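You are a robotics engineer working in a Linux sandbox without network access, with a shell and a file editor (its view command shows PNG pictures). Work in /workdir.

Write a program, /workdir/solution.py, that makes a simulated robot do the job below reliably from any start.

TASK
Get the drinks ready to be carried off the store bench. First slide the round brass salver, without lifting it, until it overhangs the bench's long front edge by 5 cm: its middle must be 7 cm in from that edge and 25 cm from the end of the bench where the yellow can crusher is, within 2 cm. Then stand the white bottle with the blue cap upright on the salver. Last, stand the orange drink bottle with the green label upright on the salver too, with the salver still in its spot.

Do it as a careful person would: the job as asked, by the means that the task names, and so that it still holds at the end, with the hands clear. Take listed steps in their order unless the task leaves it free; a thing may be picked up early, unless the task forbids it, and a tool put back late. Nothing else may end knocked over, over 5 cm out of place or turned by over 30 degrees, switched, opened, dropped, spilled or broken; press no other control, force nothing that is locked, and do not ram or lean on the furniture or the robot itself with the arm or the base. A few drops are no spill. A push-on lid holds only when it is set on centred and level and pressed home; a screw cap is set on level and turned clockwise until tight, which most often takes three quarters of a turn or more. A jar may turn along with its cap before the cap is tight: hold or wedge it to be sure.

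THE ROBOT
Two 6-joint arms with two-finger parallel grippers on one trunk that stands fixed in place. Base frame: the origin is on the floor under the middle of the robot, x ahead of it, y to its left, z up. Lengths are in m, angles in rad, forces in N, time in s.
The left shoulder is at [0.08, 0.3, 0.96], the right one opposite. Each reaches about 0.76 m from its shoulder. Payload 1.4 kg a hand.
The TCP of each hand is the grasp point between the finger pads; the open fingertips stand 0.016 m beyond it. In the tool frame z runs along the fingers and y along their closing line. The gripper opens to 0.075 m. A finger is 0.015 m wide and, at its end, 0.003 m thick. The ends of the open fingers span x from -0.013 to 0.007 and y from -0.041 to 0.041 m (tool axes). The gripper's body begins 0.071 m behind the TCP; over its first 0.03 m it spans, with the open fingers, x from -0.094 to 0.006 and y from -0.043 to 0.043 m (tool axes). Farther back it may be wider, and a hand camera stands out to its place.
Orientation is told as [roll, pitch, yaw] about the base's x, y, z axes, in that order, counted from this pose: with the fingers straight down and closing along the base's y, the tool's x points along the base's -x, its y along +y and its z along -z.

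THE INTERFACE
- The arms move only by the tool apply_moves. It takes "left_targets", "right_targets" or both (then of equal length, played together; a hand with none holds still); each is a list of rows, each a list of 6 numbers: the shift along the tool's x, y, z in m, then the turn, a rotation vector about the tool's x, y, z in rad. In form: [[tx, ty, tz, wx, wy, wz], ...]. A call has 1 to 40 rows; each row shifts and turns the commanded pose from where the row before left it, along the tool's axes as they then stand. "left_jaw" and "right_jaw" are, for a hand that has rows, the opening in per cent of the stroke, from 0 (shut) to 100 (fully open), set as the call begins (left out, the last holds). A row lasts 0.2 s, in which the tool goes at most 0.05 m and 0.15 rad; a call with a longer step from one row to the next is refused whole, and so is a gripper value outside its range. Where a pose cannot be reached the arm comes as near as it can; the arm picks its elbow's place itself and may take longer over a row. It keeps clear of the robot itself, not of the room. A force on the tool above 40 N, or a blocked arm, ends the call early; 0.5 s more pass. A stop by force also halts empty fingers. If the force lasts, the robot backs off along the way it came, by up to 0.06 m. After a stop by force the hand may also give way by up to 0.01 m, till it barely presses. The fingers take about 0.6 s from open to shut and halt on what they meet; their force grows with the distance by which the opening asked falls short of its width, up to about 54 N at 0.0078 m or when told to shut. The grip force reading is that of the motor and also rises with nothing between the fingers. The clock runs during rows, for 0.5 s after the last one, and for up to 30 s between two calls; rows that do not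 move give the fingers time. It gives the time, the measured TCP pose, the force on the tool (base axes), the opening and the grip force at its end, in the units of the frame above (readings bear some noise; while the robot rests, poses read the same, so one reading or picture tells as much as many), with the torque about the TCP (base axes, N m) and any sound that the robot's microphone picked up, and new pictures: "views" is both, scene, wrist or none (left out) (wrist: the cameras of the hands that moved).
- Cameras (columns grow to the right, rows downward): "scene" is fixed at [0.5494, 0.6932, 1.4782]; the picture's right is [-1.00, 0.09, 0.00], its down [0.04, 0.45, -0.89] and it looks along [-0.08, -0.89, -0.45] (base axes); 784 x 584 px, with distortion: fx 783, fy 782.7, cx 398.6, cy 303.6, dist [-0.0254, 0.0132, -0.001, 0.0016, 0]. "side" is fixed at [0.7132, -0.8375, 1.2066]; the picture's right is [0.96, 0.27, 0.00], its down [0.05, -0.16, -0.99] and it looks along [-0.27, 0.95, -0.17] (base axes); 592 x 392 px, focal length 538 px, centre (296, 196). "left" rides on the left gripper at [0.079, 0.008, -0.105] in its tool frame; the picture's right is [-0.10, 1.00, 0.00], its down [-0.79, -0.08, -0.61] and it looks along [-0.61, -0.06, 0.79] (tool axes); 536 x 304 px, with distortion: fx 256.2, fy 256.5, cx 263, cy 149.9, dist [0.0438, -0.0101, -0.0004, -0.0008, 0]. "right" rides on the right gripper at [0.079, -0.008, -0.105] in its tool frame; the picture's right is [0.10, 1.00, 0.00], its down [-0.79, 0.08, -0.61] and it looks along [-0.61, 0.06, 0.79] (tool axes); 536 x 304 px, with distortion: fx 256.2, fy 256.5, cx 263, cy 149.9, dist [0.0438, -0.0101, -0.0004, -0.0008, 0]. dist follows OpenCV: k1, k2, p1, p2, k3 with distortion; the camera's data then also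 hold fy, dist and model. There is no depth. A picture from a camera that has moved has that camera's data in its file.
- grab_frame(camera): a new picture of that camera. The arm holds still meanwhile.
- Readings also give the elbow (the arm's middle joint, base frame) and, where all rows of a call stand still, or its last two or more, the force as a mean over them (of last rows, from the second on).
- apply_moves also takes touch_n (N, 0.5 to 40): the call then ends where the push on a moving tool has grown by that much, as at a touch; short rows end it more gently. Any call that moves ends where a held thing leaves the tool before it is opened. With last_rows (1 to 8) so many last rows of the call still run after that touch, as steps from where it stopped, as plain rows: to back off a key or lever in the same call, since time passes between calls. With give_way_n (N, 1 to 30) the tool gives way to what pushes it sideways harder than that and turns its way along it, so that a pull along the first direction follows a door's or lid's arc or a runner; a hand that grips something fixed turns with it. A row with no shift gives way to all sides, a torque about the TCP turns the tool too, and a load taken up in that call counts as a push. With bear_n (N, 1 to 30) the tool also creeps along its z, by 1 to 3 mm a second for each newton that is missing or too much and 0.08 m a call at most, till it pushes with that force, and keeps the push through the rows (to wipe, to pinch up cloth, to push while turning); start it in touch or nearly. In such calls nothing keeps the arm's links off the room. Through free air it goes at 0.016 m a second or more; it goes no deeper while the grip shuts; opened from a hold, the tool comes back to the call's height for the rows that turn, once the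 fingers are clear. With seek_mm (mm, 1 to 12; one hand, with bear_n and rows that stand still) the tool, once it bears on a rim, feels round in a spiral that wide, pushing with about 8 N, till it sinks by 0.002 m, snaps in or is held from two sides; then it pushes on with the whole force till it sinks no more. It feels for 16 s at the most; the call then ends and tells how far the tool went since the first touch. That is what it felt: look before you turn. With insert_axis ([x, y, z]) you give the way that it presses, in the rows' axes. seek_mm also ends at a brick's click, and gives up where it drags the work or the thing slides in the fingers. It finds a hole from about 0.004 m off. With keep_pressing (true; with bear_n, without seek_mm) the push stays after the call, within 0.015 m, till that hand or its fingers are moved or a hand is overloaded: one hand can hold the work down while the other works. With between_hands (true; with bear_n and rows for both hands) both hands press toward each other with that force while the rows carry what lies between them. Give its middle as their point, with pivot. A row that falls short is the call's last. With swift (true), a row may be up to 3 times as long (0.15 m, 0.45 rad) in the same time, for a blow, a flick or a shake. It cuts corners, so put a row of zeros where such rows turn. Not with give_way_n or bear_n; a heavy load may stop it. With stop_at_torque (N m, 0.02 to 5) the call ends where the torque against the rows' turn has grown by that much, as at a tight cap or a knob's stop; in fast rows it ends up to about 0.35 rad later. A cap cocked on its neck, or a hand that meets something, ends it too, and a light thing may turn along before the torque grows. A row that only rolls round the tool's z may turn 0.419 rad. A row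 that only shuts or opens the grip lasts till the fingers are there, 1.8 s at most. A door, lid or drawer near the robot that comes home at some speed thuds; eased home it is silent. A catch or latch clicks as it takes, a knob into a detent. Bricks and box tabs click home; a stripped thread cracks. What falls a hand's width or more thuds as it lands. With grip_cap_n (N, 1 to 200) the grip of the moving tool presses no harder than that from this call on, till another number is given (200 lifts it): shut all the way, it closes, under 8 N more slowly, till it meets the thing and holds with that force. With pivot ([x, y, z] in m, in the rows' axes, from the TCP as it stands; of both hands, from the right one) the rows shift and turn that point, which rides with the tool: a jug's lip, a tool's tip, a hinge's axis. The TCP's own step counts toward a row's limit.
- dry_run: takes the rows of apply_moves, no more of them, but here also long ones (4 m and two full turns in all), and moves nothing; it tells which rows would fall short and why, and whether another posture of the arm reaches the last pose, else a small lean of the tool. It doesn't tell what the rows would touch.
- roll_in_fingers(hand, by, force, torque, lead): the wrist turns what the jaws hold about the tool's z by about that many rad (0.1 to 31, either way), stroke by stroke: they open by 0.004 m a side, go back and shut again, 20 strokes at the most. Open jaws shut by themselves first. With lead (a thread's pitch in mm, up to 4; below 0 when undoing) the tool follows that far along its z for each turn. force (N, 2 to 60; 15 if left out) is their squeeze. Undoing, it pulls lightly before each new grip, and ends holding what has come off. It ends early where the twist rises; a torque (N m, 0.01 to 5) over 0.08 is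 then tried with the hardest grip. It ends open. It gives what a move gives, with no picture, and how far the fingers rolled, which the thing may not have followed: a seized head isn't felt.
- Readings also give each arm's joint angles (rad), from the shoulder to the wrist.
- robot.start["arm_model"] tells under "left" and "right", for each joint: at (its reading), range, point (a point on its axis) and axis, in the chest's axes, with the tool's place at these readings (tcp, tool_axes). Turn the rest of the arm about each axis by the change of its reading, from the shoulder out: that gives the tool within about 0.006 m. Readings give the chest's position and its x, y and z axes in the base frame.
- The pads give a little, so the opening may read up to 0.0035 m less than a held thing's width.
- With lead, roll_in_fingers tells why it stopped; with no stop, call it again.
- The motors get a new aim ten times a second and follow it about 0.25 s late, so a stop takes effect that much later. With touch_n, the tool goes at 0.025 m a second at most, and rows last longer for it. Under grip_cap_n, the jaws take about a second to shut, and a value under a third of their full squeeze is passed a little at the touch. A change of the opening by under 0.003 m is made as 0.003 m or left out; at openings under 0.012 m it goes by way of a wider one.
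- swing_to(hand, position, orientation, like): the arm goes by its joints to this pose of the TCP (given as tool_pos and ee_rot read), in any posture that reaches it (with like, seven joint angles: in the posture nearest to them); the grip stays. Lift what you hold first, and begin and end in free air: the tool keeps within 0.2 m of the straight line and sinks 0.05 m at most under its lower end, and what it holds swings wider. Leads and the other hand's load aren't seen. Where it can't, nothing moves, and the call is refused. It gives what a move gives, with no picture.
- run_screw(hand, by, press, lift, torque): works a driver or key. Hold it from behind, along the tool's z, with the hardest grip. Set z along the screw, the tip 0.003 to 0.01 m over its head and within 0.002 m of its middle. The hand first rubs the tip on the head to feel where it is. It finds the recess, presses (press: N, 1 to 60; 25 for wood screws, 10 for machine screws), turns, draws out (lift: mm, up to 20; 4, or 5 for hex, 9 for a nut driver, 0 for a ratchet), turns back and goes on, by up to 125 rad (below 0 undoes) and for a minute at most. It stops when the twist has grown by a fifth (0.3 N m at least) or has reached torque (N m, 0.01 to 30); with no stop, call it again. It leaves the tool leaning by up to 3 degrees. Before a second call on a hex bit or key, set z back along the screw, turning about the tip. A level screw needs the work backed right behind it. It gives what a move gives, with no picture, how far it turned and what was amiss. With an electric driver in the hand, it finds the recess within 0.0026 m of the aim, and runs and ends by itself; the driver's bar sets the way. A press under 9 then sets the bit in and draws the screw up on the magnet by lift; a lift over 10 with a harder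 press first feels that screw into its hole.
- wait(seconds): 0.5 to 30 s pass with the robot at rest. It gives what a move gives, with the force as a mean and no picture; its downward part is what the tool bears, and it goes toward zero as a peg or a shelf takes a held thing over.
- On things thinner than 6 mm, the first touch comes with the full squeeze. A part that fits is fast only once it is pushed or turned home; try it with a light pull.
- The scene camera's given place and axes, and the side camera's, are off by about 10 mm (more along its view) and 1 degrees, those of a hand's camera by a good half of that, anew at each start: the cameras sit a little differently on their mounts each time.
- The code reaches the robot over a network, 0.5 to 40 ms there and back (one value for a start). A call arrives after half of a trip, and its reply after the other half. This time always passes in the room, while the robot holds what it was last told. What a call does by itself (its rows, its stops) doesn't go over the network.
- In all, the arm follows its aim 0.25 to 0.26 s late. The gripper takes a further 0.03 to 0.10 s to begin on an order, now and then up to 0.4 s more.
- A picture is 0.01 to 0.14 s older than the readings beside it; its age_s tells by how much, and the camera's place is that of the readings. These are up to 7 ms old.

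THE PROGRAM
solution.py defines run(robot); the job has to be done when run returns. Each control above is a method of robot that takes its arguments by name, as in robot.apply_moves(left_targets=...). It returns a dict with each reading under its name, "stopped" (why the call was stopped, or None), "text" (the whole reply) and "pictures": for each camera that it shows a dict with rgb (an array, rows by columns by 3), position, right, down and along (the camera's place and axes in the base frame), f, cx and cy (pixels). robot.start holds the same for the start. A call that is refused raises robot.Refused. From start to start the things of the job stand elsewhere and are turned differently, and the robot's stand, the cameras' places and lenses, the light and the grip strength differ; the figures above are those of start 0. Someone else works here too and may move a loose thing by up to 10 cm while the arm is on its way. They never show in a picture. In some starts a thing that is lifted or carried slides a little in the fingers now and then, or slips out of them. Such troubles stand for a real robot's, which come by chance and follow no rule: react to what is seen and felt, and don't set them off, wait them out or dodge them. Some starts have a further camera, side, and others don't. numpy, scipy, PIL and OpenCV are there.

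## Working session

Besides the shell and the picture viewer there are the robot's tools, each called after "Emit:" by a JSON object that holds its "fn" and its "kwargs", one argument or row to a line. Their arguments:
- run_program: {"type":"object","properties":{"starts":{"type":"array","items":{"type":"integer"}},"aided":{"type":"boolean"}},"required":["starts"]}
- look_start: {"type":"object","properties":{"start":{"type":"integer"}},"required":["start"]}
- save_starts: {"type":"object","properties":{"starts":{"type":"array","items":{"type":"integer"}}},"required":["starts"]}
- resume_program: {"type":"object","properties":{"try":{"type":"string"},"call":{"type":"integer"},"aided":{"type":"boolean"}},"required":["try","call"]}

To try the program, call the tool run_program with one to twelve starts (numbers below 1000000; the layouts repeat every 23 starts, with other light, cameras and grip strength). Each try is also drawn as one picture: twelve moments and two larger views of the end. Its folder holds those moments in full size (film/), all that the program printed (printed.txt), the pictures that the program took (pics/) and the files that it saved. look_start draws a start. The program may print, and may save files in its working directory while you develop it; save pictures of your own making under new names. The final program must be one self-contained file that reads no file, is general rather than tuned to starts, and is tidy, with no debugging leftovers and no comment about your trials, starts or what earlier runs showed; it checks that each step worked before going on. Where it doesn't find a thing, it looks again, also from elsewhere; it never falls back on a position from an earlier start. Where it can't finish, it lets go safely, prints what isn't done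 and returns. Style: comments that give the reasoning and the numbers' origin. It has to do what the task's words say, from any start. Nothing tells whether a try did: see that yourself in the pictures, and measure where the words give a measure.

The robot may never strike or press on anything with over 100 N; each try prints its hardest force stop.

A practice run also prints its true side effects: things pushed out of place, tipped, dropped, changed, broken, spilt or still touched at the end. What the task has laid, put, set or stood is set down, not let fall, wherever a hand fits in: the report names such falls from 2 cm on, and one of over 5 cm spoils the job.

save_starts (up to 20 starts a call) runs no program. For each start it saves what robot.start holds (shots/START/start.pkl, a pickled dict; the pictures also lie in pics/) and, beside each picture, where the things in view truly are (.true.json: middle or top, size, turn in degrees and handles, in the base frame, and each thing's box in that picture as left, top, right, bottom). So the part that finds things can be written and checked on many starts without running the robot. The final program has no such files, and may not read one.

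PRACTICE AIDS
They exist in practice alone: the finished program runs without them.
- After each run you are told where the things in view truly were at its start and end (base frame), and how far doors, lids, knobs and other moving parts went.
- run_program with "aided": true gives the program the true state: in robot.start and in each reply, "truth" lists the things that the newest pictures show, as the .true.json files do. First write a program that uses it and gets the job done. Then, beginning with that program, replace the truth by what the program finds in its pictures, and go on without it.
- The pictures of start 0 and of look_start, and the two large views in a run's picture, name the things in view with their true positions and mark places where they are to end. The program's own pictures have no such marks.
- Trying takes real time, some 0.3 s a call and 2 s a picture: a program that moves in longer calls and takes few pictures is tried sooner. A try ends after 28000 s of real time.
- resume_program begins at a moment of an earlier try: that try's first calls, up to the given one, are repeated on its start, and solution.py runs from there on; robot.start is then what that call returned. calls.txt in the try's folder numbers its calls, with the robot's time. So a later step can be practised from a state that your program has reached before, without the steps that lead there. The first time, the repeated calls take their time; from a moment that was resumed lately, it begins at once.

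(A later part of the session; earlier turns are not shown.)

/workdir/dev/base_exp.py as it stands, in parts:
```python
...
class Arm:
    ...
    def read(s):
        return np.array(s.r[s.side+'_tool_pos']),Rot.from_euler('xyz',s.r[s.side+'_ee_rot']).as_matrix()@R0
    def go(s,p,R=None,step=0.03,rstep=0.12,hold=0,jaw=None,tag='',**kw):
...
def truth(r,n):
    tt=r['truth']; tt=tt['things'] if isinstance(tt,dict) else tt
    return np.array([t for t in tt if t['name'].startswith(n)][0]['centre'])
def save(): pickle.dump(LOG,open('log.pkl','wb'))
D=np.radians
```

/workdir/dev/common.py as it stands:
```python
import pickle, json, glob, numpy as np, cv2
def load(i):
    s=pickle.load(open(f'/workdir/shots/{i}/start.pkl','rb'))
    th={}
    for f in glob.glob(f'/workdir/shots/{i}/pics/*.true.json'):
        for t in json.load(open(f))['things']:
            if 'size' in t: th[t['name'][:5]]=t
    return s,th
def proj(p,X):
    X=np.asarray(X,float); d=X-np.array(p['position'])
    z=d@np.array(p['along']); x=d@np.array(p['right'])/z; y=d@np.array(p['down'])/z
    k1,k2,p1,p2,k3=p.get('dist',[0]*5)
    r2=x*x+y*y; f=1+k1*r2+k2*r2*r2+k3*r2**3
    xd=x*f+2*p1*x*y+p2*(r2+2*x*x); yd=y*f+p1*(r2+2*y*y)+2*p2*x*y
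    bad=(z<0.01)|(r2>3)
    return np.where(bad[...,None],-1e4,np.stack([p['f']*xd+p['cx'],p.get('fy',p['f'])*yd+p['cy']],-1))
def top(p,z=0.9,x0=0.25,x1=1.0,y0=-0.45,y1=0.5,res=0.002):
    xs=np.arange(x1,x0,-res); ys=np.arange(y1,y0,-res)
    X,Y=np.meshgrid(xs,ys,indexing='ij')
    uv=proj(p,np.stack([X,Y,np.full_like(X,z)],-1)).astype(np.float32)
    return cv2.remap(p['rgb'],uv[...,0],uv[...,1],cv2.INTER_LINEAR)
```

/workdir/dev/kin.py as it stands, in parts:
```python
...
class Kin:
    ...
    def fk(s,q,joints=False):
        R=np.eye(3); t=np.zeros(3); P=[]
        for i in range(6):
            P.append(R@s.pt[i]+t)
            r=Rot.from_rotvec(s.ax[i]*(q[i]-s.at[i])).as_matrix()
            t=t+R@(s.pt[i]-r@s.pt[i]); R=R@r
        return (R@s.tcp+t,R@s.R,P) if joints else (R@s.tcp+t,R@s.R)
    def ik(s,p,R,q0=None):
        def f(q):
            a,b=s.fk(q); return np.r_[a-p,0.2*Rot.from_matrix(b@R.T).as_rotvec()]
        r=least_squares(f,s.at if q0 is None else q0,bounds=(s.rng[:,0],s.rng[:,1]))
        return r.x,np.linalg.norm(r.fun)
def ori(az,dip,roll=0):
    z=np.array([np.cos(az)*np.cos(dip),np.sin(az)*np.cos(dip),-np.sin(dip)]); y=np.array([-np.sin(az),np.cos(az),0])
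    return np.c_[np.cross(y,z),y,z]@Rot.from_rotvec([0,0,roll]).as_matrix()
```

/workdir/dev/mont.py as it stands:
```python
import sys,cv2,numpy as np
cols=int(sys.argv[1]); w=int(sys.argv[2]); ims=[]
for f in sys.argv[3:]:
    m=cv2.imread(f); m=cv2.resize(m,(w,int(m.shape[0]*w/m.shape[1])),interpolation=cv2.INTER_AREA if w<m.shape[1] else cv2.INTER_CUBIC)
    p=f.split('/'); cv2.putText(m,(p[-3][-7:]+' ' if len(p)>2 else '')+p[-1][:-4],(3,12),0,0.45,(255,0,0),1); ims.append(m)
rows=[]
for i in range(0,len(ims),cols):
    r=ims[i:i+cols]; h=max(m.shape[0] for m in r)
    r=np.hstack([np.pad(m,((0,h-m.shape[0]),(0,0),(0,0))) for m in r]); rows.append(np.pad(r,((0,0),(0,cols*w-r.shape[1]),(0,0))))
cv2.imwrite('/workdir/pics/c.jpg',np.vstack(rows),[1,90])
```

View /workdir/pics/c.jpg

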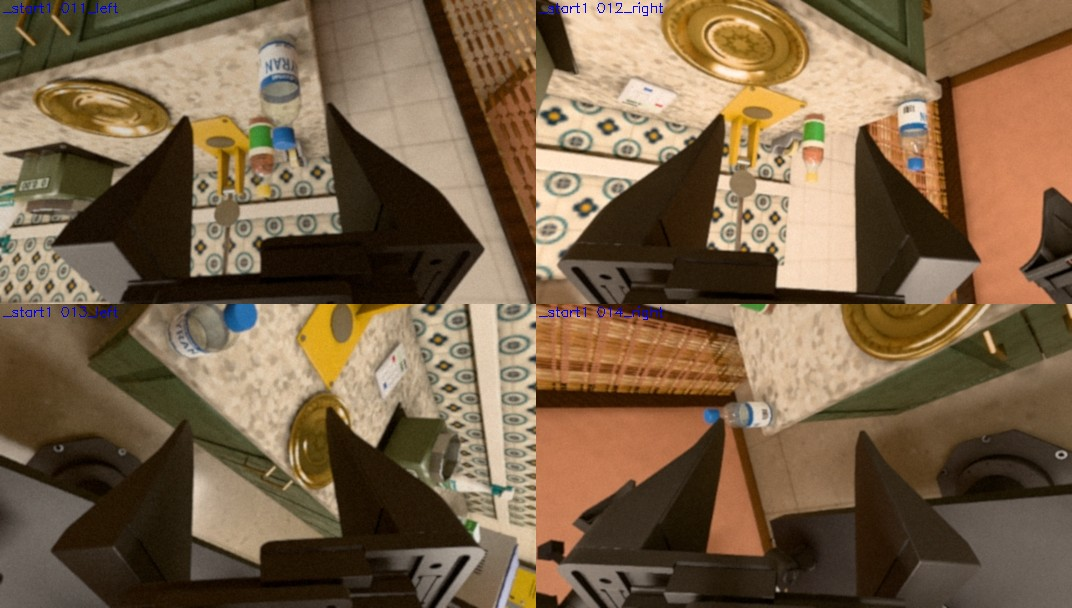

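```bash
cd /workdir/dev; cat > e2.py <<'E'
def run(robot):
    L=Arm(robot,'left'); Rr=Arm(robot,'right')
    sv=truth(robot.start,'brass')
    L.go([0.27,L.p[1],0.90],tag='back'); Rr.go([0.27,Rr.p[1],0.90],tag='back')
    L.go([0.27,0.3,1.0],tag='up'); Rr.go([0.27,-0.3,1.0],tag='up')
    L.go([0.24,0.27,1.15],ori(D(-10),D(55)),tag='look1',views='both')
    Rr.go([0.26,-0.3,1.12],ori(D(25),D(55)),tag='look1',views='both')
    for name,top,dy in (('ayran',1.07,-0.042),('guava',1.09,0.042)):
        b=truth(robot.start,name); az=np.arctan2(b[1]-0.3,b[0]-0.06); u=np.array([np.cos(az),np.sin(az),0])
        g=np.array([b[0],b[1],top-0.012])+0.005*u
        L.go(g-0.1*u+[0,0,0.03],ori(az,D(10)),tag='pre',views='both')
        L.go(g+[0,0,0.01],tag='at',step=0.015,views='both')
        for dz in (0.02,0.01,0,-0.01,-0.02,-0.03):
            L.go(g+[0,0,dz],jaw=100,hold=3,tag='o')
            L.go(L.p,jaw=0,hold=5,grip_cap_n=15,tag='probe %.2f'%dz,views='wrist')
            L.go(L.p,jaw=100,hold=3,tag='o')
        L.go(g+[0,0,0.005],hold=2,tag='o')
        L.go(L.p,jaw=0,hold=5,grip_cap_n=200,tag='grip',views='both')
        L.go(L.p+[0,0,0.06],step=0.008,tag='lift',views='both')
        t=np.array([sv[0],sv[1]+dy,L.p[2]]); az2=np.arctan2(t[1]-0.3,t[0]-0.06)+D(20)
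        L.go(t,ori(az2,D(10)),step=0.015,rstep=0.05,tag='carry',views='both')
        Rr.go(Rr.p,views='wrist',tag='obs')
        for k in range(6): L.go(L.p-[0,0,0.012],step=0.004,tag='down',views='scene')
        L.go(L.p,jaw=100,hold=4,tag='open',views='both')
        L.go(L.p-0.1*L.R[:,2],tag='retreat',views='both')
        L.go([0.4,0.2,1.13],ori(0,D(10)),tag='o')
    save()
E
cat kin.py base_exp.py e2.py > ../solution.py
```

```text
(no output)
```

Emit:
{"fn": "run_program", "kwargs": {
  "starts": [16],
  "aided": true
}}

```text
start 16: the program ran to its end; ended at 159 s after 74 calls; force stops 0; side effects: none; picture: runs/004_start16/film.png
truly, at the start (base frame, m): brass salver middle [0.5, -0.083, 0.909], turned 90.0 degrees; ayran bottle middle [0.493, 0.25, 0.985], turned 152.0 degrees; guava drink bottle middle [0.61, 0.231, 0.995], turned -133.0 degrees
truly, at the end (base frame, m): brass salver middle [0.5, -0.083, 0.909], turned 90.0 degrees; ayran bottle middle [0.501, -0.119, 1.003], turned 143.0 degrees; guava drink bottle middle [0.597, 0.233, 0.995], turned -131.0 degrees; can crusher lever middle [0.782, 0.0, 1.248], turned to -0.0 degrees (shut 0.0, open 88.0)
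truly, parts that move: can crusher lever turns from 0 (shut) to 88 (open) degrees: -0 at the start, -0 to -0 on the way, -0 at the end
 [0.597, 0.233, 0.995], 0)]
carry left t144.3 cmd [ 0.5   -0.041  1.143] err [ -0.5   2.8 -19.2] [-0.3  0.6 -0.1] F [-4.5, 5.4, -2.8] gap 0.0 40.1 
      [('brass', [0.5, -0.083, 0.909], 0), ('ayran', [0.501, -0.119, 1.003], 0), ('guava', [0.597, 0.233, 0.995], 0)]
obs right t145.1 cmd [ 0.26 -0.3   1.12] err [ 1.2 -0.2 -1.9] [-0.2  0.5 -0.3] F [0.0, 0.3, 0.1] gap 0.075 0.1 
      [('brass', [0.5, -0.083, 0.909], 0), ('ayran', [0.501, -0.119, 1.003], 0), ('guava', [0.597, 0.233, 0.995], 0)]
down left t146.4 cmd [ 0.5   -0.041  1.131] err [  0.7   2.1 -11.6] [-0.6  0.4 -0. ] F [0.8, -0.8, 1.8] gap 0.0 40.4 
      [('brass', [0.5, -0.083, 0.909], 0), ('ayran', [0.501, -0.119, 1.003], 0), ('guava', [0.597, 0.233, 0.995], 0)]
down left t147.8 cmd [ 0.5   -0.041  1.119] err [  0.4   1.2 -11.7] [-0.5  0.5 -0.2] F [0.9, 0.5, 1.8] gap 0.0 40.8 
      [('brass', [0.5, -0.083, 0.909], 0), ('ayran', [0.501, -0.119, 1.003], 0), ('guava', [0.597, 0.233, 0.995], 0)]
down left t149.1 cmd [ 0.5   -0.041  1.107] err [  1.    0.8 -12.6] [-0.5  0.5 -0.2] F [0.5, 0.2, 1.8] gap 0.0 40.7 
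      [('brass', [0.5, -0.083, 0.909], 0), ('ayran', [0.501, -0.119, 1.003], 0), ('guava', [0.597, 0.233, 0.995], 0)]
down left t150.4 cmd [ 0.5   -0.041  1.095] err [  1.    1.  -12.6] [-0.5  0.5 -0. ] F [2.6, -3.5, 2.8] gap 0.0 40.6 
      [('brass', [0.5, -0.083, 0.909], 0), ('ayran', [0.501, -0.119, 1.003], 0), ('guava', [0.597, 0.233, 0.995], 0)]
down left t151.8 cmd [ 0.5   -0.041  1.083] err [  0.6   0.3 -12.9] [-0.5  0.5 -0.2] F [2.4, -2.0, 2.4] gap 0.0 40.6 
      [('brass', [0.5, -0.083, 0.909], 0), ('ayran', [0.501, -0.119, 1.003], 0), ('guava', [0.597, 0.233, 0.995], 0)]
down left t153.1 cmd [ 0.5   -0.041  1.071] err [  0.    0.4 -13. ] [-0.5  0.6 -0.2] F [1.2, -0.7, 2.2] gap 0.0 40.3 
      [('brass', [0.5, -0.083, 0.909], 0), ('ayran', [0.501, -0.119, 1.003], 0), ('guava', [0.597, 0.233, 0.995], 0)]
open left t155.1 cmd [ 0.5   -0.041  1.071] err [  0.3   0.2 -12.6] [-0.7  0.4 -0.2] F [0.6, 1.6, 1.1] gap 0.0745 0.1 
      [('brass', [0.5, -0.083, 0.909], 0), ('ayran', [0.501, -0.119, 1.003], 0), ('guava', [0.597, 0.233, 0.995], 0)]
retreat left t156.4 cmd [ 0.406 -0.011  1.088] err [  3.6  -3.3 -17.5] [-0.3  0.8 -0.4] F [4.3, -4.8, 1.1] gap 0.0745 0.0 
      [('brass', [0.5, -0.083, 0.909], 0), ('ayran', [0.501, -0.119, 1.003], 0), ('guava', [0.597, 0.233, 0.995], 0)]
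o left t158.7 cmd [0.4  0.2  1.13] err [  3.2  -1.9 -17.2] [-1.   0.4 -0.1] F [2.9, -2.7, -0.1] gap 0.0745 0.0
```

```bash
cd /workdir; grep -v '^o ' runs/004_start16/printed.txt | sed -e "s/('brass'[^)]*), //" -e 's/  */ /g' | awk '/^ \[/{if($0==p)next; p=$0}1' | sed -n 8,62p | cut -c1-170; ls runs/004_start16/pics/*png | xargs -n1 basename | tr '\n' ' '
```

```text
pre left t10.2 cmd [0.399 0.261 1.088] err [-2.1 -1.9 2.7] [ 0. -0.2 -0.2] F [-1.0, 1.6, 3.8] gap 0.075 0.0 
at left t12.1 cmd [0.498 0.249 1.068] err [-3. -0. -2.8] [0.2 0.8 0.1] F [-1.3, 0.5, -1.0] gap 0.075 0.0 
probe 0.02 left t18.4 cmd [0.498 0.249 1.078] err [-0.5 0.4 -3.4] [0.1 0.5 0.1] F [-0.1, -0.5, 1.3] gap 0.0289 9.8 
probe 0.01 left t26.2 cmd [0.498 0.249 1.068] err [-0.3 0.4 5. ] [-0. -0.5 0.1] F [0.1, -0.9, 0.7] gap 0.0287 11.8 
probe 0.00 left t34.0 cmd [0.498 0.249 1.058] err [-1.5 0.2 3.3] [-0.1 -0.2 0.1] F [-1.9, -0.7, 0.7] gap 0.0291 10.8 
probe -0.01 left t41.8 cmd [0.498 0.249 1.048] err [-1.2 -0.2 2.7] [-0.2 -0.3 0. ] F [-2.1, -0.6, 0.2] gap 0.0289 11.1 
probe -0.02 left t49.3 cmd [0.498 0.249 1.038] err [-0.3 -1. 3.8] [-0.2 -0.4 0. ] F [-0.5, 0.1, 0.9] gap 0.0346 9.2 
probe -0.03 left t56.1 cmd [0.498 0.249 1.028] err [-0.8 -1.4 4.5] [-0.2 -0.4 0. ] F [-1.1, 1.1, -1.0] gap 0.0431 9.9 
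grip left t61.1 cmd [0.498 0.249 1.063] err [-1.3 -1. -4. ] [-0.1 0.8 -0. ] F [-0.5, 0.0, -0.8] gap 0.0285 55.9 
lift left t63.2 cmd [0.498 0.249 1.123] err [ -3.9 -0.5 -36.6] [0.6 6.3 0.1] F [3.0, 0.3, -5.6] gap 0.0285 55.6 
 [('ayran', [0.483, 0.251, 1.012], 6), ('guava', [0.61, 0.231, 0.995], 0)]
carry left t68.8 cmd [ 0.5 -0.125 1.123] err [ -3.4 4.9 -27.8] [ 3.8 3.4 -0.4] F [-5.4, 7.4, -7.3] gap 0.0279 52.6 
 [('ayran', [0.491, -0.111, 1.018], 5), ('guava', [0.61, 0.231, 0.995], 0)]
obs right t69.6 cmd [ 0.26 -0.3 1.12] err [ 1.2 -0.4 -1.8] [-0.2 0.4 -0.3] F [0.1, 1.9, -0.3] gap 0.075 0.0 
down left t70.9 cmd [ 0.5 -0.125 1.111] err [ -4. 4.5 -24.8] [ 3.9 3.5 -0.4] F [1.4, 0.4, -0.6] gap 0.0279 52.8 
 [('ayran', [0.491, -0.11, 1.009], 6), ('guava', [0.61, 0.231, 0.995], 0)]
down left t72.2 cmd [ 0.5 -0.125 1.099] err [ -2.2 2.9 -16.8] [ 2.8 2.6 -0.3] F [1.8, -1.0, 1.4] gap 0.0279 52.7 
 [('ayran', [0.493, -0.114, 1.005], 4), ('guava', [0.61, 0.231, 0.995], 0)]
down left t73.6 cmd [ 0.5 -0.125 1.087] err [-0.5 0.4 -5.6] [ 1.1 1.1 -0.1] F [2.6, -1.8, 2.0] gap 0.0279 52.6 
 [('ayran', [0.497, -0.118, 1.004], 2), ('guava', [0.61, 0.231, 0.995], 0)]
down left t74.9 cmd [ 0.5 -0.125 1.075] err [1.3 0. 5.9] [-0.7 -0.5 -0.1] F [2.2, -4.0, 2.6] gap 0.0277 52.2 
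 [('ayran', [0.5, -0.121, 1.004], 2), ('guava', [0.61, 0.231, 0.995], 0)]
down left t76.3 cmd [ 0.5 -0.125 1.063] err [ 2.2 0.7 17.2] [-1.9 -1.9 0.4] F [2.3, -3.2, 3.7] gap 0.0277 51.3 
 [('ayran', [0.5, -0.12, 1.003], 1), ('guava', [0.61, 0.231, 0.995], 0)]
down left t77.6 cmd [ 0.5 -0.125 1.051] err [ 3.1 1. 28.5] [-2.9 -2.8 0.5] F [1.3, -1.1, 4.5] gap 0.0276 50.1 
 [('ayran', [0.501, -0.12, 1.003], 0), ('guava', [0.61, 0.231, 0.995], 0)]
open left t79.6 cmd [ 0.5 -0.125 1.051] err [ 1.6 1.8 15. ] [-1. -1.3 0.5] F [0.5, 0.2, 1.6] gap 0.075 0.1 
 [('ayran', [0.501, -0.119, 1.003], 0), ('guava', [0.61, 0.231, 0.995], 0)]
retreat left t81.0 cmd [ 0.41 -0.085 1.068] err [ 0.8 0. -4.7] [ 0.7 0.3 -0.1] F [5.0, -5.6, 1.2] gap 0.075 0.1 
pre left t85.1 cmd [0.516 0.243 1.108] err [-4.4 0.2 -3.5] [-0.2 0.6 -0.2] F [-5.0, 0.2, -1.7] gap 0.075 0.0 
at left t87.1 cmd [0.615 0.23 1.088] err [-2.6 -0.2 -0.8] [-0.3 0.5 -0.2] F [-5.6, 0.1, -1.9] gap 0.075 0.1 
probe 0.02 left t93.5 cmd [0.615 0.23 1.098] err [-0.9 0. -0.8] [-0.2 0. -0.1] F [-0.8, 0.5, 0.6] gap 0.0264 13.3 
probe 0.01 left t101.5 cmd [0.615 0.23 1.088] err [-0.7 -0.1 5.9] [-0.2 -0.5 -0. ] F [-0.4, -0.1, 1.6] gap 0.0264 13.2 
probe 0.00 left t109.5 cmd [0.615 0.23 1.078] err [-0.5 -0.4 6.3] [-0.2 -0.5 -0.1] F [0.1, 1.0, 2.3] gap 0.0266 14.6 
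probe -0.01 left t117.3 cmd [0.615 0.23 1.068] err [ 0. -0.4 5.7] [-0.4 -0.5 -0.2] F [-1.6, -0.8, 0.3] gap 0.0264 13.1 
probe -0.02 left t125.2 cmd [0.615 0.23 1.058] err [-0.6 0.1 6. ] [-0.3 -0.6 -0.2] F [-2.8, 0.0, 0.9] gap 0.0291 11.3 
probe -0.03 left t132.6 cmd [0.615 0.23 1.048] err [-0.7 -0.8 6.7] [-0.2 -0.4 -0.2] F [-0.4, 0.0, 1.3] gap 0.0376 16.3 
grip left t137.6 cmd [0.615 0.23 1.083] err [ 1.4 -0.6 -12.9] [-0.3 0.9 -0.1] F [1.6, -0.9, 0.3] gap 0.0255 56.0 
 [('ayran', [0.501, -0.119, 1.003], 0), ('guava', [0.609, 0.231, 0.995], 0)]
lift left t139.8 cmd [0.615 0.23 1.143] err [ 2. -1.3 -22.5] [-0.3 0.9 -0.2] F [0.6, 0.3, -0.1] gap 0.0 40.2 stopped in row 7 (left hand): the held thing left the tool; t
 [('ayran', [0.501, -0.119, 1.003], 0), ('guava', [0.597, 0.233, 0.995], 0)]
carry left t144.3 cmd [ 0.5 -0.041 1.143] err [ -0.5 2.8 -19.2] [-0.3 0.6 -0.1] F [-4.5, 5.4, -2.8] gap 0.0 40.1 
obs right t145.1 cmd [ 0.26 -0.3 1.12] err [ 1.2 -0.2 -1.9] [-0.2 0.5 -0.3] F [0.0, 0.3, 0.1] gap 0.075 0.1 
down left t146.4 cmd [ 0.5 -0.041 1.131] err [ 0.7 2.1 -11.6] [-0.6 0.4 -0. ] F [0.8, -0.8, 1.8] gap 0.0 40.4 
down left t147.8 cmd [ 0.5 -0.041 1.119] err [ 0.4 1.2 -11.7] [-0.5 0.5 -0.2] F [0.9, 0.5, 1.8] gap 0.0 40.8 
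down left t149.1 cmd [ 0.5 -0.041 1.107] err [ 1. 0.8 -12.6] [-0.5 0.5 -0.2] F [0.5, 0.2, 1.8] gap 0.0 40.7 
down left t150.4 cmd [ 0.5 -0.041 1.095] err [ 1. 1. -12.6] [-0.5 0.5 -0. ] F [2.6, -3.5, 2.8] gap 0.0 40.6 
down left t151.8 cmd [ 0.5 -0.041 1.083] err [ 0.6 0.3 -12.9] [-0.5 0.5 -0.2] F [2.4, -2.0, 2.4] gap 0.0 40.6 
down left t153.1 cmd [ 0.5 -0.041 1.071] err [ 0. 0.4 -13. ] [-0.5 0.6 -0.2] F [1.2, -0.7, 2.2] gap 0.0 40.3 
open left t155.1 cmd [ 0.5 -0.041 1.071] err [ 0.3 0.2 -12.6] [-0.7 0.4 -0.2] F [0.6, 1.6, 1.1] gap 0.0745 0.1 
retreat left t156.4 cmd [ 0.406 -0.011 1.088] err [ 3.6 -3.3 -17.5] [-0.3 0.8 -0.4] F [4.3, -4.8, 1.1] gap 0.0745 0.0 
000_left.png 000_right.png 000_scene.png 000_side.png 005_left.png 005_scene.png 006_right.png 006_scene.png 007_left.png 007_scene.png 008_left.png 008_scene.png 010_left.png 014_left.png 018_left.png 022_left.png 026_left.png 030_left.png 034_left.png 034_scene.png 035_left.png 035_scene.png 036_left.png 036_scene.png 037_right.png 038_scene.png 039_scene.png 040_scene.png 041_scene.png 042_scene.png 043_scene.png 044_left.png 044_scene.png 045_left.png 045_scene.png 047_left.png 047_scene.png 048_left.png 048_scene.png 050_left.png 054_left.png 058_left.png 062_left.png 066_left.png 070_left.png 074_left.png 074_scene.png 075_left.png 075_scene.png 076_left.png 076_scene.png 077_right.png 078_scene.png 079_scene.png 080_scene.png 081_scene.png 082_scene.png 083_scene.png 084_left.png 084_scene.png 085_left.png 085_scene.png 
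```

```bash
cd /workdir; grep -v "^  " runs/004_start16/printed.txt | grep -E "t13[0-9]\.|t140" | cut -c1-400;P=runs/004_start16/pics; python3 dev/mont.py 3 536 $P/007_left.png $P/034_left.png $P/035_left.png $P/047_left.png $P/074_left.png $P/037_right.png; sed -n 70,77p runs/004_start16/calls.txt | cut -c1-200
```

```text
probe -0.03 left t132.6 cmd [0.615 0.23  1.048] err [-0.7 -0.8  6.7] [-0.2 -0.4 -0.2] F [-0.4, 0.0, 1.3] gap 0.0376 16.3 
o left t134.2 cmd [0.615 0.23  1.048] err [-0.6 -0.6  6.1] [-0.2 -0.3 -0.2] F [0.1, -0.3, 2.1] gap 0.0747 0.0 
o left t135.5 cmd [0.615 0.23  1.083] err [  1.4  -0.6 -13.1] [-0.1  0.9 -0.1] F [-0.8, 0.3, -2.9] gap 0.0747 0.0 
grip left t137.6 cmd [0.615 0.23  1.083] err [  1.4  -0.6 -12.9] [-0.3  0.9 -0.1] F [1.6, -0.9, 0.3] gap 0.0255 56.0 
lift left t139.8 cmd [0.615 0.23  1.143] err [  2.   -1.3 -22.5] [-0.3  0.9 -0.2] F [0.6, 0.3, -0.1] gap 0.0 40.2 stopped in row 7 (left hand): the held thing left the tool; the commanded pose is now the measured one
70 151.8 s apply_moves
71 153.1 s apply_moves
72 155.1 s apply_moves
73 156.4 s apply_moves
74 158.7 s apply_moves
```

View /workdir/pics/c.jpg

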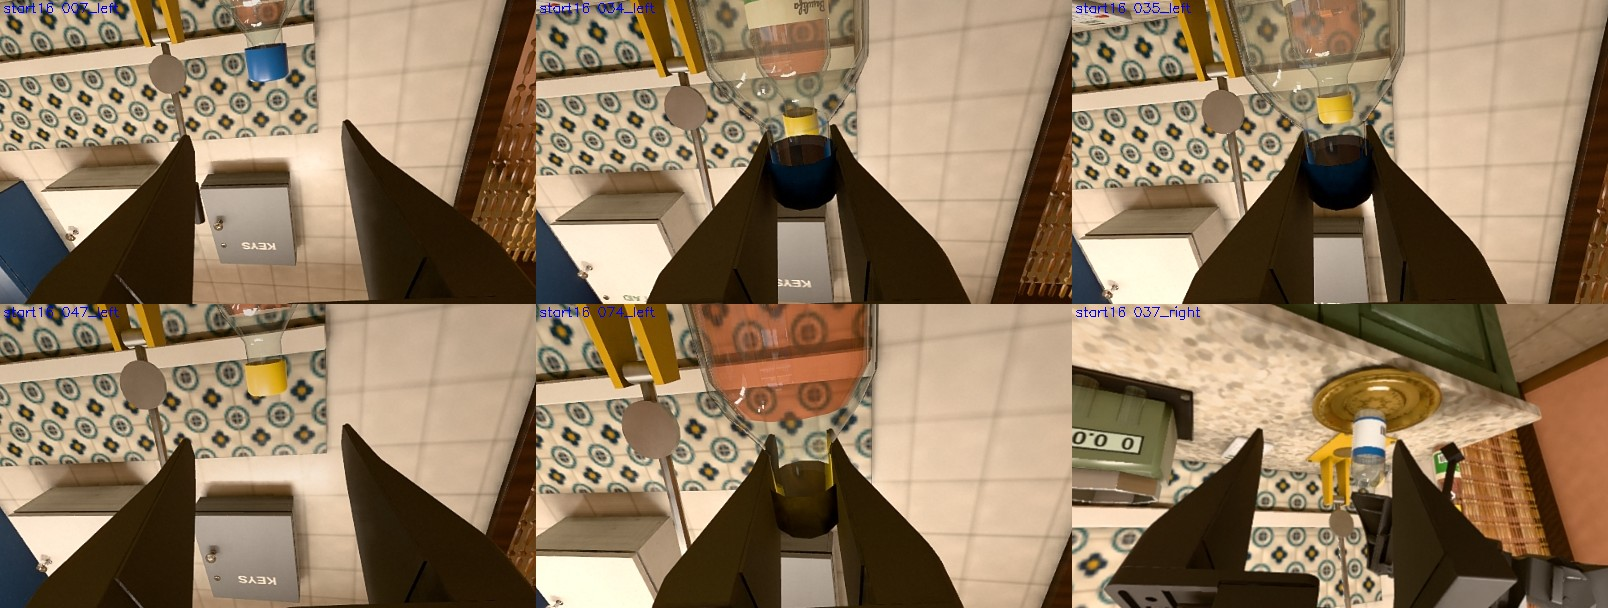

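```bash
cd /workdir/dev; python3 -c "
from common import *; from kin import *
np.set_printoptions(precision=3,suppress=True,linewidth=200)
for run,st,tags in (('003_start1',1,('dn','drag','up')),('004_start16',16,('lift','carry','down','pre','at','grip'))):
  s,th=load(st)
  for tag,side,p,R,r in pickle.load(open(f'../runs/{run}/log.pkl','rb')):
    if tag not in tags or r['time']>138: continue
    K=Kin(s,side); q=np.array(r[side+'_joint angles'])[[0,1,3,4,5,6]]
    qc,e=K.ik(p,R,q); a,b=K.fk(q)
    J=np.array([np.r_[(K.fk(q+1e-5*d)[0]-a),Rot.from_matrix(K.fk(q+1e-5*d)[1]@b.T).as_rotvec()]/1e-5 for d in np.eye(6)])
    tau=J@np.r_[r[side+'_force'],r[side+'_torque']]
    print(tag,q-qc,tau,((a-r[side+'_tool_pos'])*1000).round(1))
"
```

```text
up [-0.     0.011  0.004 -0.001  0.    -0.002] [-0.232  0.331  0.421 -0.105  0.207 -0.072] [0.3 0.5 0.1]
up [ 0.006  0.003  0.008 -0.001  0.     0.006] [ 0.188  0.469  0.568 -0.134 -0.158  0.038] [-0.1  0.1  0.4]
dn [ 0.005 -0.002 -0.016  0.018  0.009 -0.002] [ 0.151 -0.526 -0.71  -0.396 -0.003 -0.082] [0.1 0.5 0.6]
dn [ 0.005 -0.002 -0.019  0.019  0.009 -0.002] [-0.673 -1.025 -0.941 -0.36   0.312 -0.108] [0.2 0.4 0.3]
dn [ 0.005 -0.005 -0.013  0.016  0.009 -0.002] [ 0.032 -1.066 -1.038 -0.417  0.068 -0.045] [0.3 0.1 0.1]
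dn [ 0.005 -0.011 -0.026  0.029  0.009 -0.002] [-0.005 -2.886 -2.826 -1.232  0.028 -0.043] [ 0.2 -0.1 -0. ]
dn [ 0.005 -0.026 -0.034  0.043  0.009 -0.002] [ 0.286 -4.354 -3.844 -1.384 -0.067 -0.009] [-0.   0.1 -0.9]
dn [ 0.005 -0.045 -0.038  0.042  0.009 -0.002] [ 0.539 -4.874 -3.615 -0.881 -0.132 -0.008] [0.1 0.4 0.2]
dn [ 0.005 -0.054 -0.045  0.007  0.009 -0.002] [-0.019 -5.777 -3.697 -0.691  0.09  -0.013] [-0.2  0.2 -0.4]
dn [ 0.005 -0.068 -0.054  0.003  0.009  0.   ] [ 0.078 -6.172 -3.988 -0.767  0.038 -0.048] [ 0.4  0.  -0.1]
drag [-0.027 -0.068 -0.043 -0.025  0.073 -0.025] [-2.254 -4.12  -1.477  0.588  0.869 -0.319] [ 0.1  0.6 -0. ]
drag [-0.022 -0.064 -0.041 -0.051  0.063 -0.022] [-1.946 -3.776 -1.299  0.503  0.768 -0.275] [0.2 0.2 0.4]
drag [-0.023 -0.063 -0.037 -0.064  0.075 -0.022] [-1.933 -3.649 -1.189  0.594  0.869 -0.281] [ 0.5 -0.1  0.2]
up [-0.002 -0.007  0.002 -0.003  0.01  -0.004] [-0.444  1.02   2.017  1.705  0.218 -0.151] [ 0.1 -0.1  0.1]
pre [ 0.007 -0.01  -0.004  0.011  0.003 -0.   ] [-0.438 -1.28  -1.651 -0.685  0.194 -0.124] [0.1 0.3 0. ]
at [ 0.002 -0.007  0.003  0.018  0.003 -0.   ] [-0.122  0.322  0.724  0.393  0.037 -0.065] [ 0.1  0.  -0. ]
grip [0.004 0.001 0.001 0.012 0.003 0.003] [ 0.026  0.195  0.363  0.134 -0.011  0.012] [-0.  -0.2  0.1]
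lift [0.002 0.029 0.024 0.055 0.002 0.003] [-0.313  2.559  2.092  0.751  0.135 -0.018] [0.1 0.3 0.8]
carry [-0.003  0.008  0.022  0.06  -0.011  0.002] [-0.896  2.857  4.063  2.302  0.488 -0.147] [-0.4 -0.5  0.1]
down [-0.003  0.01   0.004  0.077 -0.009  0.002] [-0.713  0.472  0.261  0.109  0.101 -0.064] [0.3 0.2 0.6]
down [-0.003  0.01  -0.004  0.061 -0.008  0.002] [-0.242 -0.505 -0.774 -0.403 -0.082  0.009] [ 0.1  0.2 -0.2]
down [-0.002  0.007 -0.014  0.037 -0.004  0.002] [-0.232 -0.618 -1.073 -0.516 -0.134 -0.026] [0.3 0.3 0.2]
down [-0.003 -0.004 -0.008 -0.004 -0.004 -0.001] [ 0.91  -0.726 -1.448 -0.67  -0.501  0.093] [0.  0.  0.7]
down [-0.002 -0.014 -0.007 -0.025  0.005 -0.005] [ 0.538 -1.399 -1.86  -0.791 -0.384 -0.008] [-0.2 -0.1 -0.2]
down [-0.003 -0.023 -0.017 -0.034  0.008 -0.007] [ 0.006 -2.218 -2.053 -0.862 -0.114 -0.016] [ 0.2 -0.2  0.1]
pre [-0.001 -0.012  0.013  0.009 -0.005  0.005] [ 0.126  0.096  1.469  0.902 -0.007  0.042] [ 0.4 -0.3  0.5]
at [-0.001 -0.007  0.007  0.008 -0.005  0.005] [ 0.316  0.384  1.702  0.987 -0.086  0.039] [-0.  -0.  -0.4]
grip [-0.001  0.018  0.013 -0.017 -0.005  0.007] [ 0.378 -0.047 -0.461 -0.292 -0.123  0.132] [ 0.2 -0.2  0.6]
```

```bash
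cd /workdir/dev; cat > p0_head.py <<'E'
"""Slides the brass salver to its spot on the bench and stands the two bottles on it.

The right hand drags the salver with its shut fingertips, the left hand carries the bottles by
their caps, and the hand that is idle lends its camera to the fixed one. All lengths are in m, in
the base frame unless a comment says otherwise.
"""
import itertools
from dataclasses import dataclass

import cv2
import numpy as np
from scipy.optimize import least_squares
from scipy.spatial.transform import Rotation

UP = np.array([0.0, 0.0, 1.0])
DEG = np.pi / 180

# Sizes of the furniture and of the things. Where they are is always taken from the pictures.
BENCH_Z = 0.9
SALVER_RADIUS, SALVER_HEIGHT = 0.1185, 0.018
PLATE_HALF, PLATE_HEIGHT = np.array([0.13, 0.08]), 0.01   # the can crusher's base plate


@dataclass(frozen=True)
class Bottle:
    name: str
    height: float
    radius: float
    cap_radius: float
    cap_height: float
    weight: float   # N: the contents printed on the label, and some 25 g of plastic


WHITE = Bottle("white bottle", 0.17, 0.0275, 0.0155, 0.022, 2.8)
ORANGE = Bottle("orange bottle", 0.19, 0.0285, 0.015, 0.022, 3.5)


class Trouble(Exception):
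    """A step that cannot be finished; the message says why."""


def turn(vector):
    return cv2.Rodrigues(np.asarray(vector, float))[0]


def turn_between(a, b):
    """The rotation vector, in the base frame, that takes the axes a to the axes b."""
    return Rotation.from_matrix(b @ a.T).as_rotvec()


def at_height(xy, z):
    xy = np.asarray(xy, float)[..., :2]
    return np.concatenate([xy, np.broadcast_to(z, xy.shape[:-1])[..., None]], -1)


def length(v):
    return np.linalg.norm(v, axis=-1)


def heading(angle):
    return np.stack([np.cos(angle), np.sin(angle)], -1)


def grid(centre, reach, step):
    """Points of the plane in a square about centre."""
    ticks = np.arange(-round(reach / step), round(reach / step) + 1) * step
    return np.asarray(centre)[:2] + np.stack(np.meshgrid(ticks, ticks), -1).reshape(-1, 2)


E
cat > p1_arm.py <<'E'
# ---------------------------------------------------------------------------------- the arms

@dataclass
class Pose:
    p: np.ndarray   # the TCP
    R: np.ndarray   # the tool's axes, as columns

    def shifted(self, by):
        return Pose(self.p + by, self.R)

    def backed(self, by):
        return self.shifted(-by * self.R[:, 2])

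    def carry(self, points):
        """Points of the tool frame in the base frame."""
        return self.p + np.asarray(points) @ self.R.T

    def line_to(self, end, step, turn_step=0.08):
        spin = turn_between(self.R, end.R)
        n = int(max(length(end.p - self.p) / step, length(spin) / turn_step)) + 1
        return [Pose(self.p + (end.p - self.p) * k / n, turn(spin * k / n) @ self.R) for k in range(1, n + 1)]


def pointing(azimuth, dip):
    """Tool axes with the fingers along this azimuth, dip below level, and a level closing line."""
    z = np.r_[heading(azimuth) * np.cos(dip), -np.sin(dip)]
    y = np.r_[heading(azimuth + np.pi / 2), 0.0]
    return np.c_[np.cross(y, z), y, z]


class Arm:
    JOINTS = [0, 1, 3, 4, 5, 6]   # the third of the seven readings is no joint on this arm
    # N m / rad, from each joint's lag against its torque: three strong motors and a soft wrist.
    STIFFNESS = np.array([80.0, 80.0, 80.0, 12.0, 12.0, 12.0])
    STROKE = 0.075

    def __init__(self, robot, side):
        self.robot, self.side, self.reading = robot, side, robot.start
        model = robot.start["arm_model"][side]
        chest = Pose(np.array(robot.start["chest position"]), np.array(robot.start["chest axes"]).T)
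        self.q0, self.range = (np.array(model[key])[self.JOINTS] for key in ("at", "range"))
        self.points = chest.carry(model["point"])[self.JOINTS]
        self.axes = (np.array(model["axis"]) @ chest.R.T)[self.JOINTS]
        self.tool = Pose(chest.carry(model["tcp"]), chest.R @ np.array(model["tool_axes"]).T)
        self.foot = self.points[0, :2]
        self.aim = self.pose        # the commanded pose, from which the rows count
        self.load = np.zeros(3)     # the outer force on the tool that the aim allows for

    @property
    def pose(self):
        fingers_down = np.diag([-1.0, 1.0, -1.0])
        rotation = Rotation.from_euler("xyz", self.reading[self.side + "_ee_rot"]).as_matrix()
        return Pose(np.array(self.reading[self.side + "_tool_pos"]), rotation @ fingers_down)

    @property
    def q(self):
        return np.array(self.reading[self.side + "_joint angles"])[self.JOINTS]

    @property
    def gap(self):
        return self.reading[self.side + "_finger_gap"]

    def azimuth(self, point):
        return np.arctan2(point[1] - self.foot[1], point[0] - self.foot[0])

    def forward(self, q):
        """The tool's pose, the joints' places and the Jacobian at these joint angles."""
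        R, t, points, axes = np.eye(3), np.zeros(3), [], []
        for point, axis, angle in zip(self.points, self.axes, q - self.q0):
            points.append(R @ point + t)
            axes.append(R @ axis)
            R = R @ turn(axis * angle)
            t = points[-1] - R @ point
        pose, points, axes = Pose(R @ self.tool.p + t, R @ self.tool.R), np.array(points), np.array(axes)
        return pose, points, np.c_[np.cross(axes, pose.p - points), axes].T

    def solve(self, pose, q=None):
        """Joint angles nearest to reaching the pose, and whether they do reach it."""
        q = self.q0 if q is None else q
        weights = np.array([1, 1, 1, 0.2, 0.2, 0.2])   # a turn counts at about the hand's length
        for _ in range(25):
            now, _, jacobian = self.forward(q)
            error = weights * np.r_[pose.p - now.p, cv2.Rodrigues(pose.R @ now.R.T)[0].ravel()]
            if length(error) < 5e-4:
                return q, True
            jacobian = weights[:, None] * jacobian
            step = np.linalg.solve(jacobian.T @ jacobian + 1e-4 * np.eye(6), jacobian.T @ error)
            q = np.clip(q + step / max(1, 2.5 * np.abs(step).max()), *self.range.T)
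            q[2] = max(q[2], 0.36)   # the elbow is stretched at 0.24: stay on the elbow-up side of it
        return q, False

    def reaches(self, poses):
        q = None
        for pose in poses:
            q, reached = self.solve(pose, q)
            if not reached:
                return False
        return True

    def aim_for(self, pose, load, q):
        """The command under which the soft joints come to rest at pose while load acts on the tool."""
        jacobian = self.forward(q)[2]
        give = jacobian @ (jacobian[:3].T @ load / self.STIFFNESS)
        return Pose(pose.p - give[:3], turn(-give[3:]) @ pose.R)

    def send(self, rows, gap=None, **options):
        options[self.side + "_targets"] = np.asarray(rows, float).tolist()
        if gap is not None:
            options[self.side + "_jaw"] = float(np.clip(100 * gap / self.STROKE, 0, 100))
        self.reading = self.robot.apply_moves(**options)
        if self.reading["stopped"]:
            self.aim = self.pose   # a stop makes the measured pose the commanded one
        return not self.reading["stopped"]

    def follow(self, poses, load=None):
        """Goes through the poses, one a row, while the load changes evenly. False if it was stopped."""
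        loads = np.linspace(self.load, self.load if load is None else load, len(poses) + 1)[1:]
        rows, q = [], self.q
        for pose, self.load in zip(poses, loads):
            if self.load.any():
                q = self.solve(pose, q)[0]
                pose = self.aim_for(pose, self.load, q)
            for aim in self.aim.line_to(pose, 0.048, 0.145):
                rows.append(np.r_[(aim.p - self.aim.p) @ self.aim.R, turn_between(self.aim.R, aim.R) @ self.aim.R])
                self.aim = aim
        return all(self.send(rows[k:k + 40]) for k in range(0, len(rows), 40))

    def go(self, pose, step=0.015, load=None):
        """A straight move, counted from where the tool really is, so that what it trails by is made up."""
        self.aim = self.aim_for(self.pose, self.load, self.q)
        return self.follow(self.pose.line_to(pose, step), load)

    def settle(self, pose, within=0.003, tries=2):
        for _ in range(tries):
            if length(pose.p - self.pose.p) < within and length(turn_between(pose.R, self.pose.R)) < 1.5 * DEG:
                break
            if not self.go(pose, 0.008):
                return False
        return True

    def bear(self, load):
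        """Takes up or gives up a load over a second, without moving the tool."""
        return self.follow([self.pose] * 5, np.asarray(load, float))

    def jaw(self, gap, rows=2, **options):
        return self.send(np.zeros((rows, 6)), gap, **options)

    def sweep(self, poses):
        """A way through the poses that is straight in the joints, so that all of it is in reach."""
        way, q = [], self.q
        for pose in poses:
            end = self.solve(pose)[0]
            n = int(np.max(np.abs(end - q) / [0.06, 0.07, 0.09, 0.11, 0.11, 0.11])) + 1
            way += [self.forward(between)[0] for between in np.linspace(q, end, n + 1)[1:]]
            q = end
        return way

    def hand(self, gap):
        """Balls (centre in the tool frame, radius) that cover fingers, gripper, wrist and camera."""
        balls = [(-0.044, 0, -0.15, 0.045), (-0.044, 0, -0.21, 0.05),
                 (0.083, 0, -0.11, 0.028), (0.045, 0, -0.112, 0.018), (0.015, 0, -0.112, 0.018)]
        for side in (-1, 1):
            balls += [(-0.003, side * (gap / 2), 0.006, 0.01), (-0.01, side * (gap / 2), -0.022, 0.017),
                      (-0.02, side * (gap / 2 + 0.008), -0.056, 0.026), (-0.044, side * 0.015, -0.09, 0.05)]
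        return np.array(balls)


E
python3 - <<'E'
exec(open('p0_head.py').read()+open('p1_arm.py').read())
from common import load
import time
class Rb: pass
r=Rb(); r.start=load(0)[0]
L=Arm(r,'left')
np.set_printoptions(precision=3,suppress=True)
for q2 in (-0.3,-0.6,-0.9):
  for dip in (45,55,65,75):
    q=np.array([0.4,q2,np.radians(dip)+np.pi/2-1.5-q2,1.5,np.pi/2,0]); p,pts,J=L.forward(q)
    print(q2,dip,'tcp',p.p,'cam',p.carry([0.079,0.008,-0.105]),'elbow',pts[2],'wrist',pts[3], L.solve(p)[1])
t=time.time()
for r_ in (0.72,0.73,0.74,0.75,0.76):
  print(r_,[d for d in range(-20,30,5) if L.solve(Pose(np.array([0.06+r_,0.3,1.07]),pointing(0,d*DEG)))[1]])
print(time.time()-t)
E
```

```text
-0.3 45 tcp [0.269 0.212 1.217] cam [0.152 0.27  1.235] elbow [0.007 0.323 1.212] wrist [0.141 0.266 1.418] True
-0.3 55 tcp [0.266 0.213 1.167] cam [0.154 0.269 1.208] elbow [0.007 0.323 1.212] wrist [0.172 0.253 1.39 ] True
-0.3 65 tcp [0.254 0.218 1.119] cam [0.151 0.27  1.181] elbow [0.007 0.323 1.212] wrist [0.198 0.242 1.356] True
-0.3 75 tcp [0.236 0.226 1.074] cam [0.144 0.273 1.155] elbow [0.007 0.323 1.212] wrist [0.218 0.233 1.318] True
-0.6 45 tcp [0.203 0.239 1.183] cam [0.087 0.297 1.201] elbow [-0.059  0.35   1.178] wrist [0.075 0.294 1.384] True
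-0.6 55 tcp [0.2   0.241 1.133] cam [0.088 0.297 1.174] elbow [-0.059  0.35   1.178] wrist [0.106 0.28  1.355] True
-0.6 65 tcp [0.189 0.245 1.085] cam [0.085 0.298 1.147] elbow [-0.059  0.35   1.178] wrist [0.132 0.27  1.321] True
-0.6 75 tcp [0.17  0.253 1.04 ] cam [0.078 0.301 1.121] elbow [-0.059  0.35   1.178] wrist [0.152 0.261 1.283] True
-0.9 45 tcp [0.15  0.262 1.129] cam [0.033 0.32  1.147] elbow [-0.112  0.373  1.124] wrist [0.022 0.316 1.33 ] True
-0.9 55 tcp [0.147 0.263 1.079] cam [0.035 0.319 1.12 ] elbow [-0.112  0.373  1.124] wrist [0.053 0.303 1.301] True
-0.9 65 tcp [0.136 0.268 1.031] cam [0.032 0.32  1.093] elbow [-0.112  0.373  1.124] wrist [0.079 0.292 1.268] True
-0.9 75 tcp [0.117 0.276 0.986] cam [0.025 0.323 1.067] elbow [-0.112  0.373  1.124] wrist [0.099 0.284 1.229] True
0.72 [-20, -15, -10, -5, 0, 5, 10]
0.73 [-20, -15, -10, -5, 0, 5]
0.74 [-20, -15, -10, -5, 0, 5]
0.75 [-20, -15, -10, -5, 0]
0.76 [-20, -15, -10, -5]
0.2233290672302246
```

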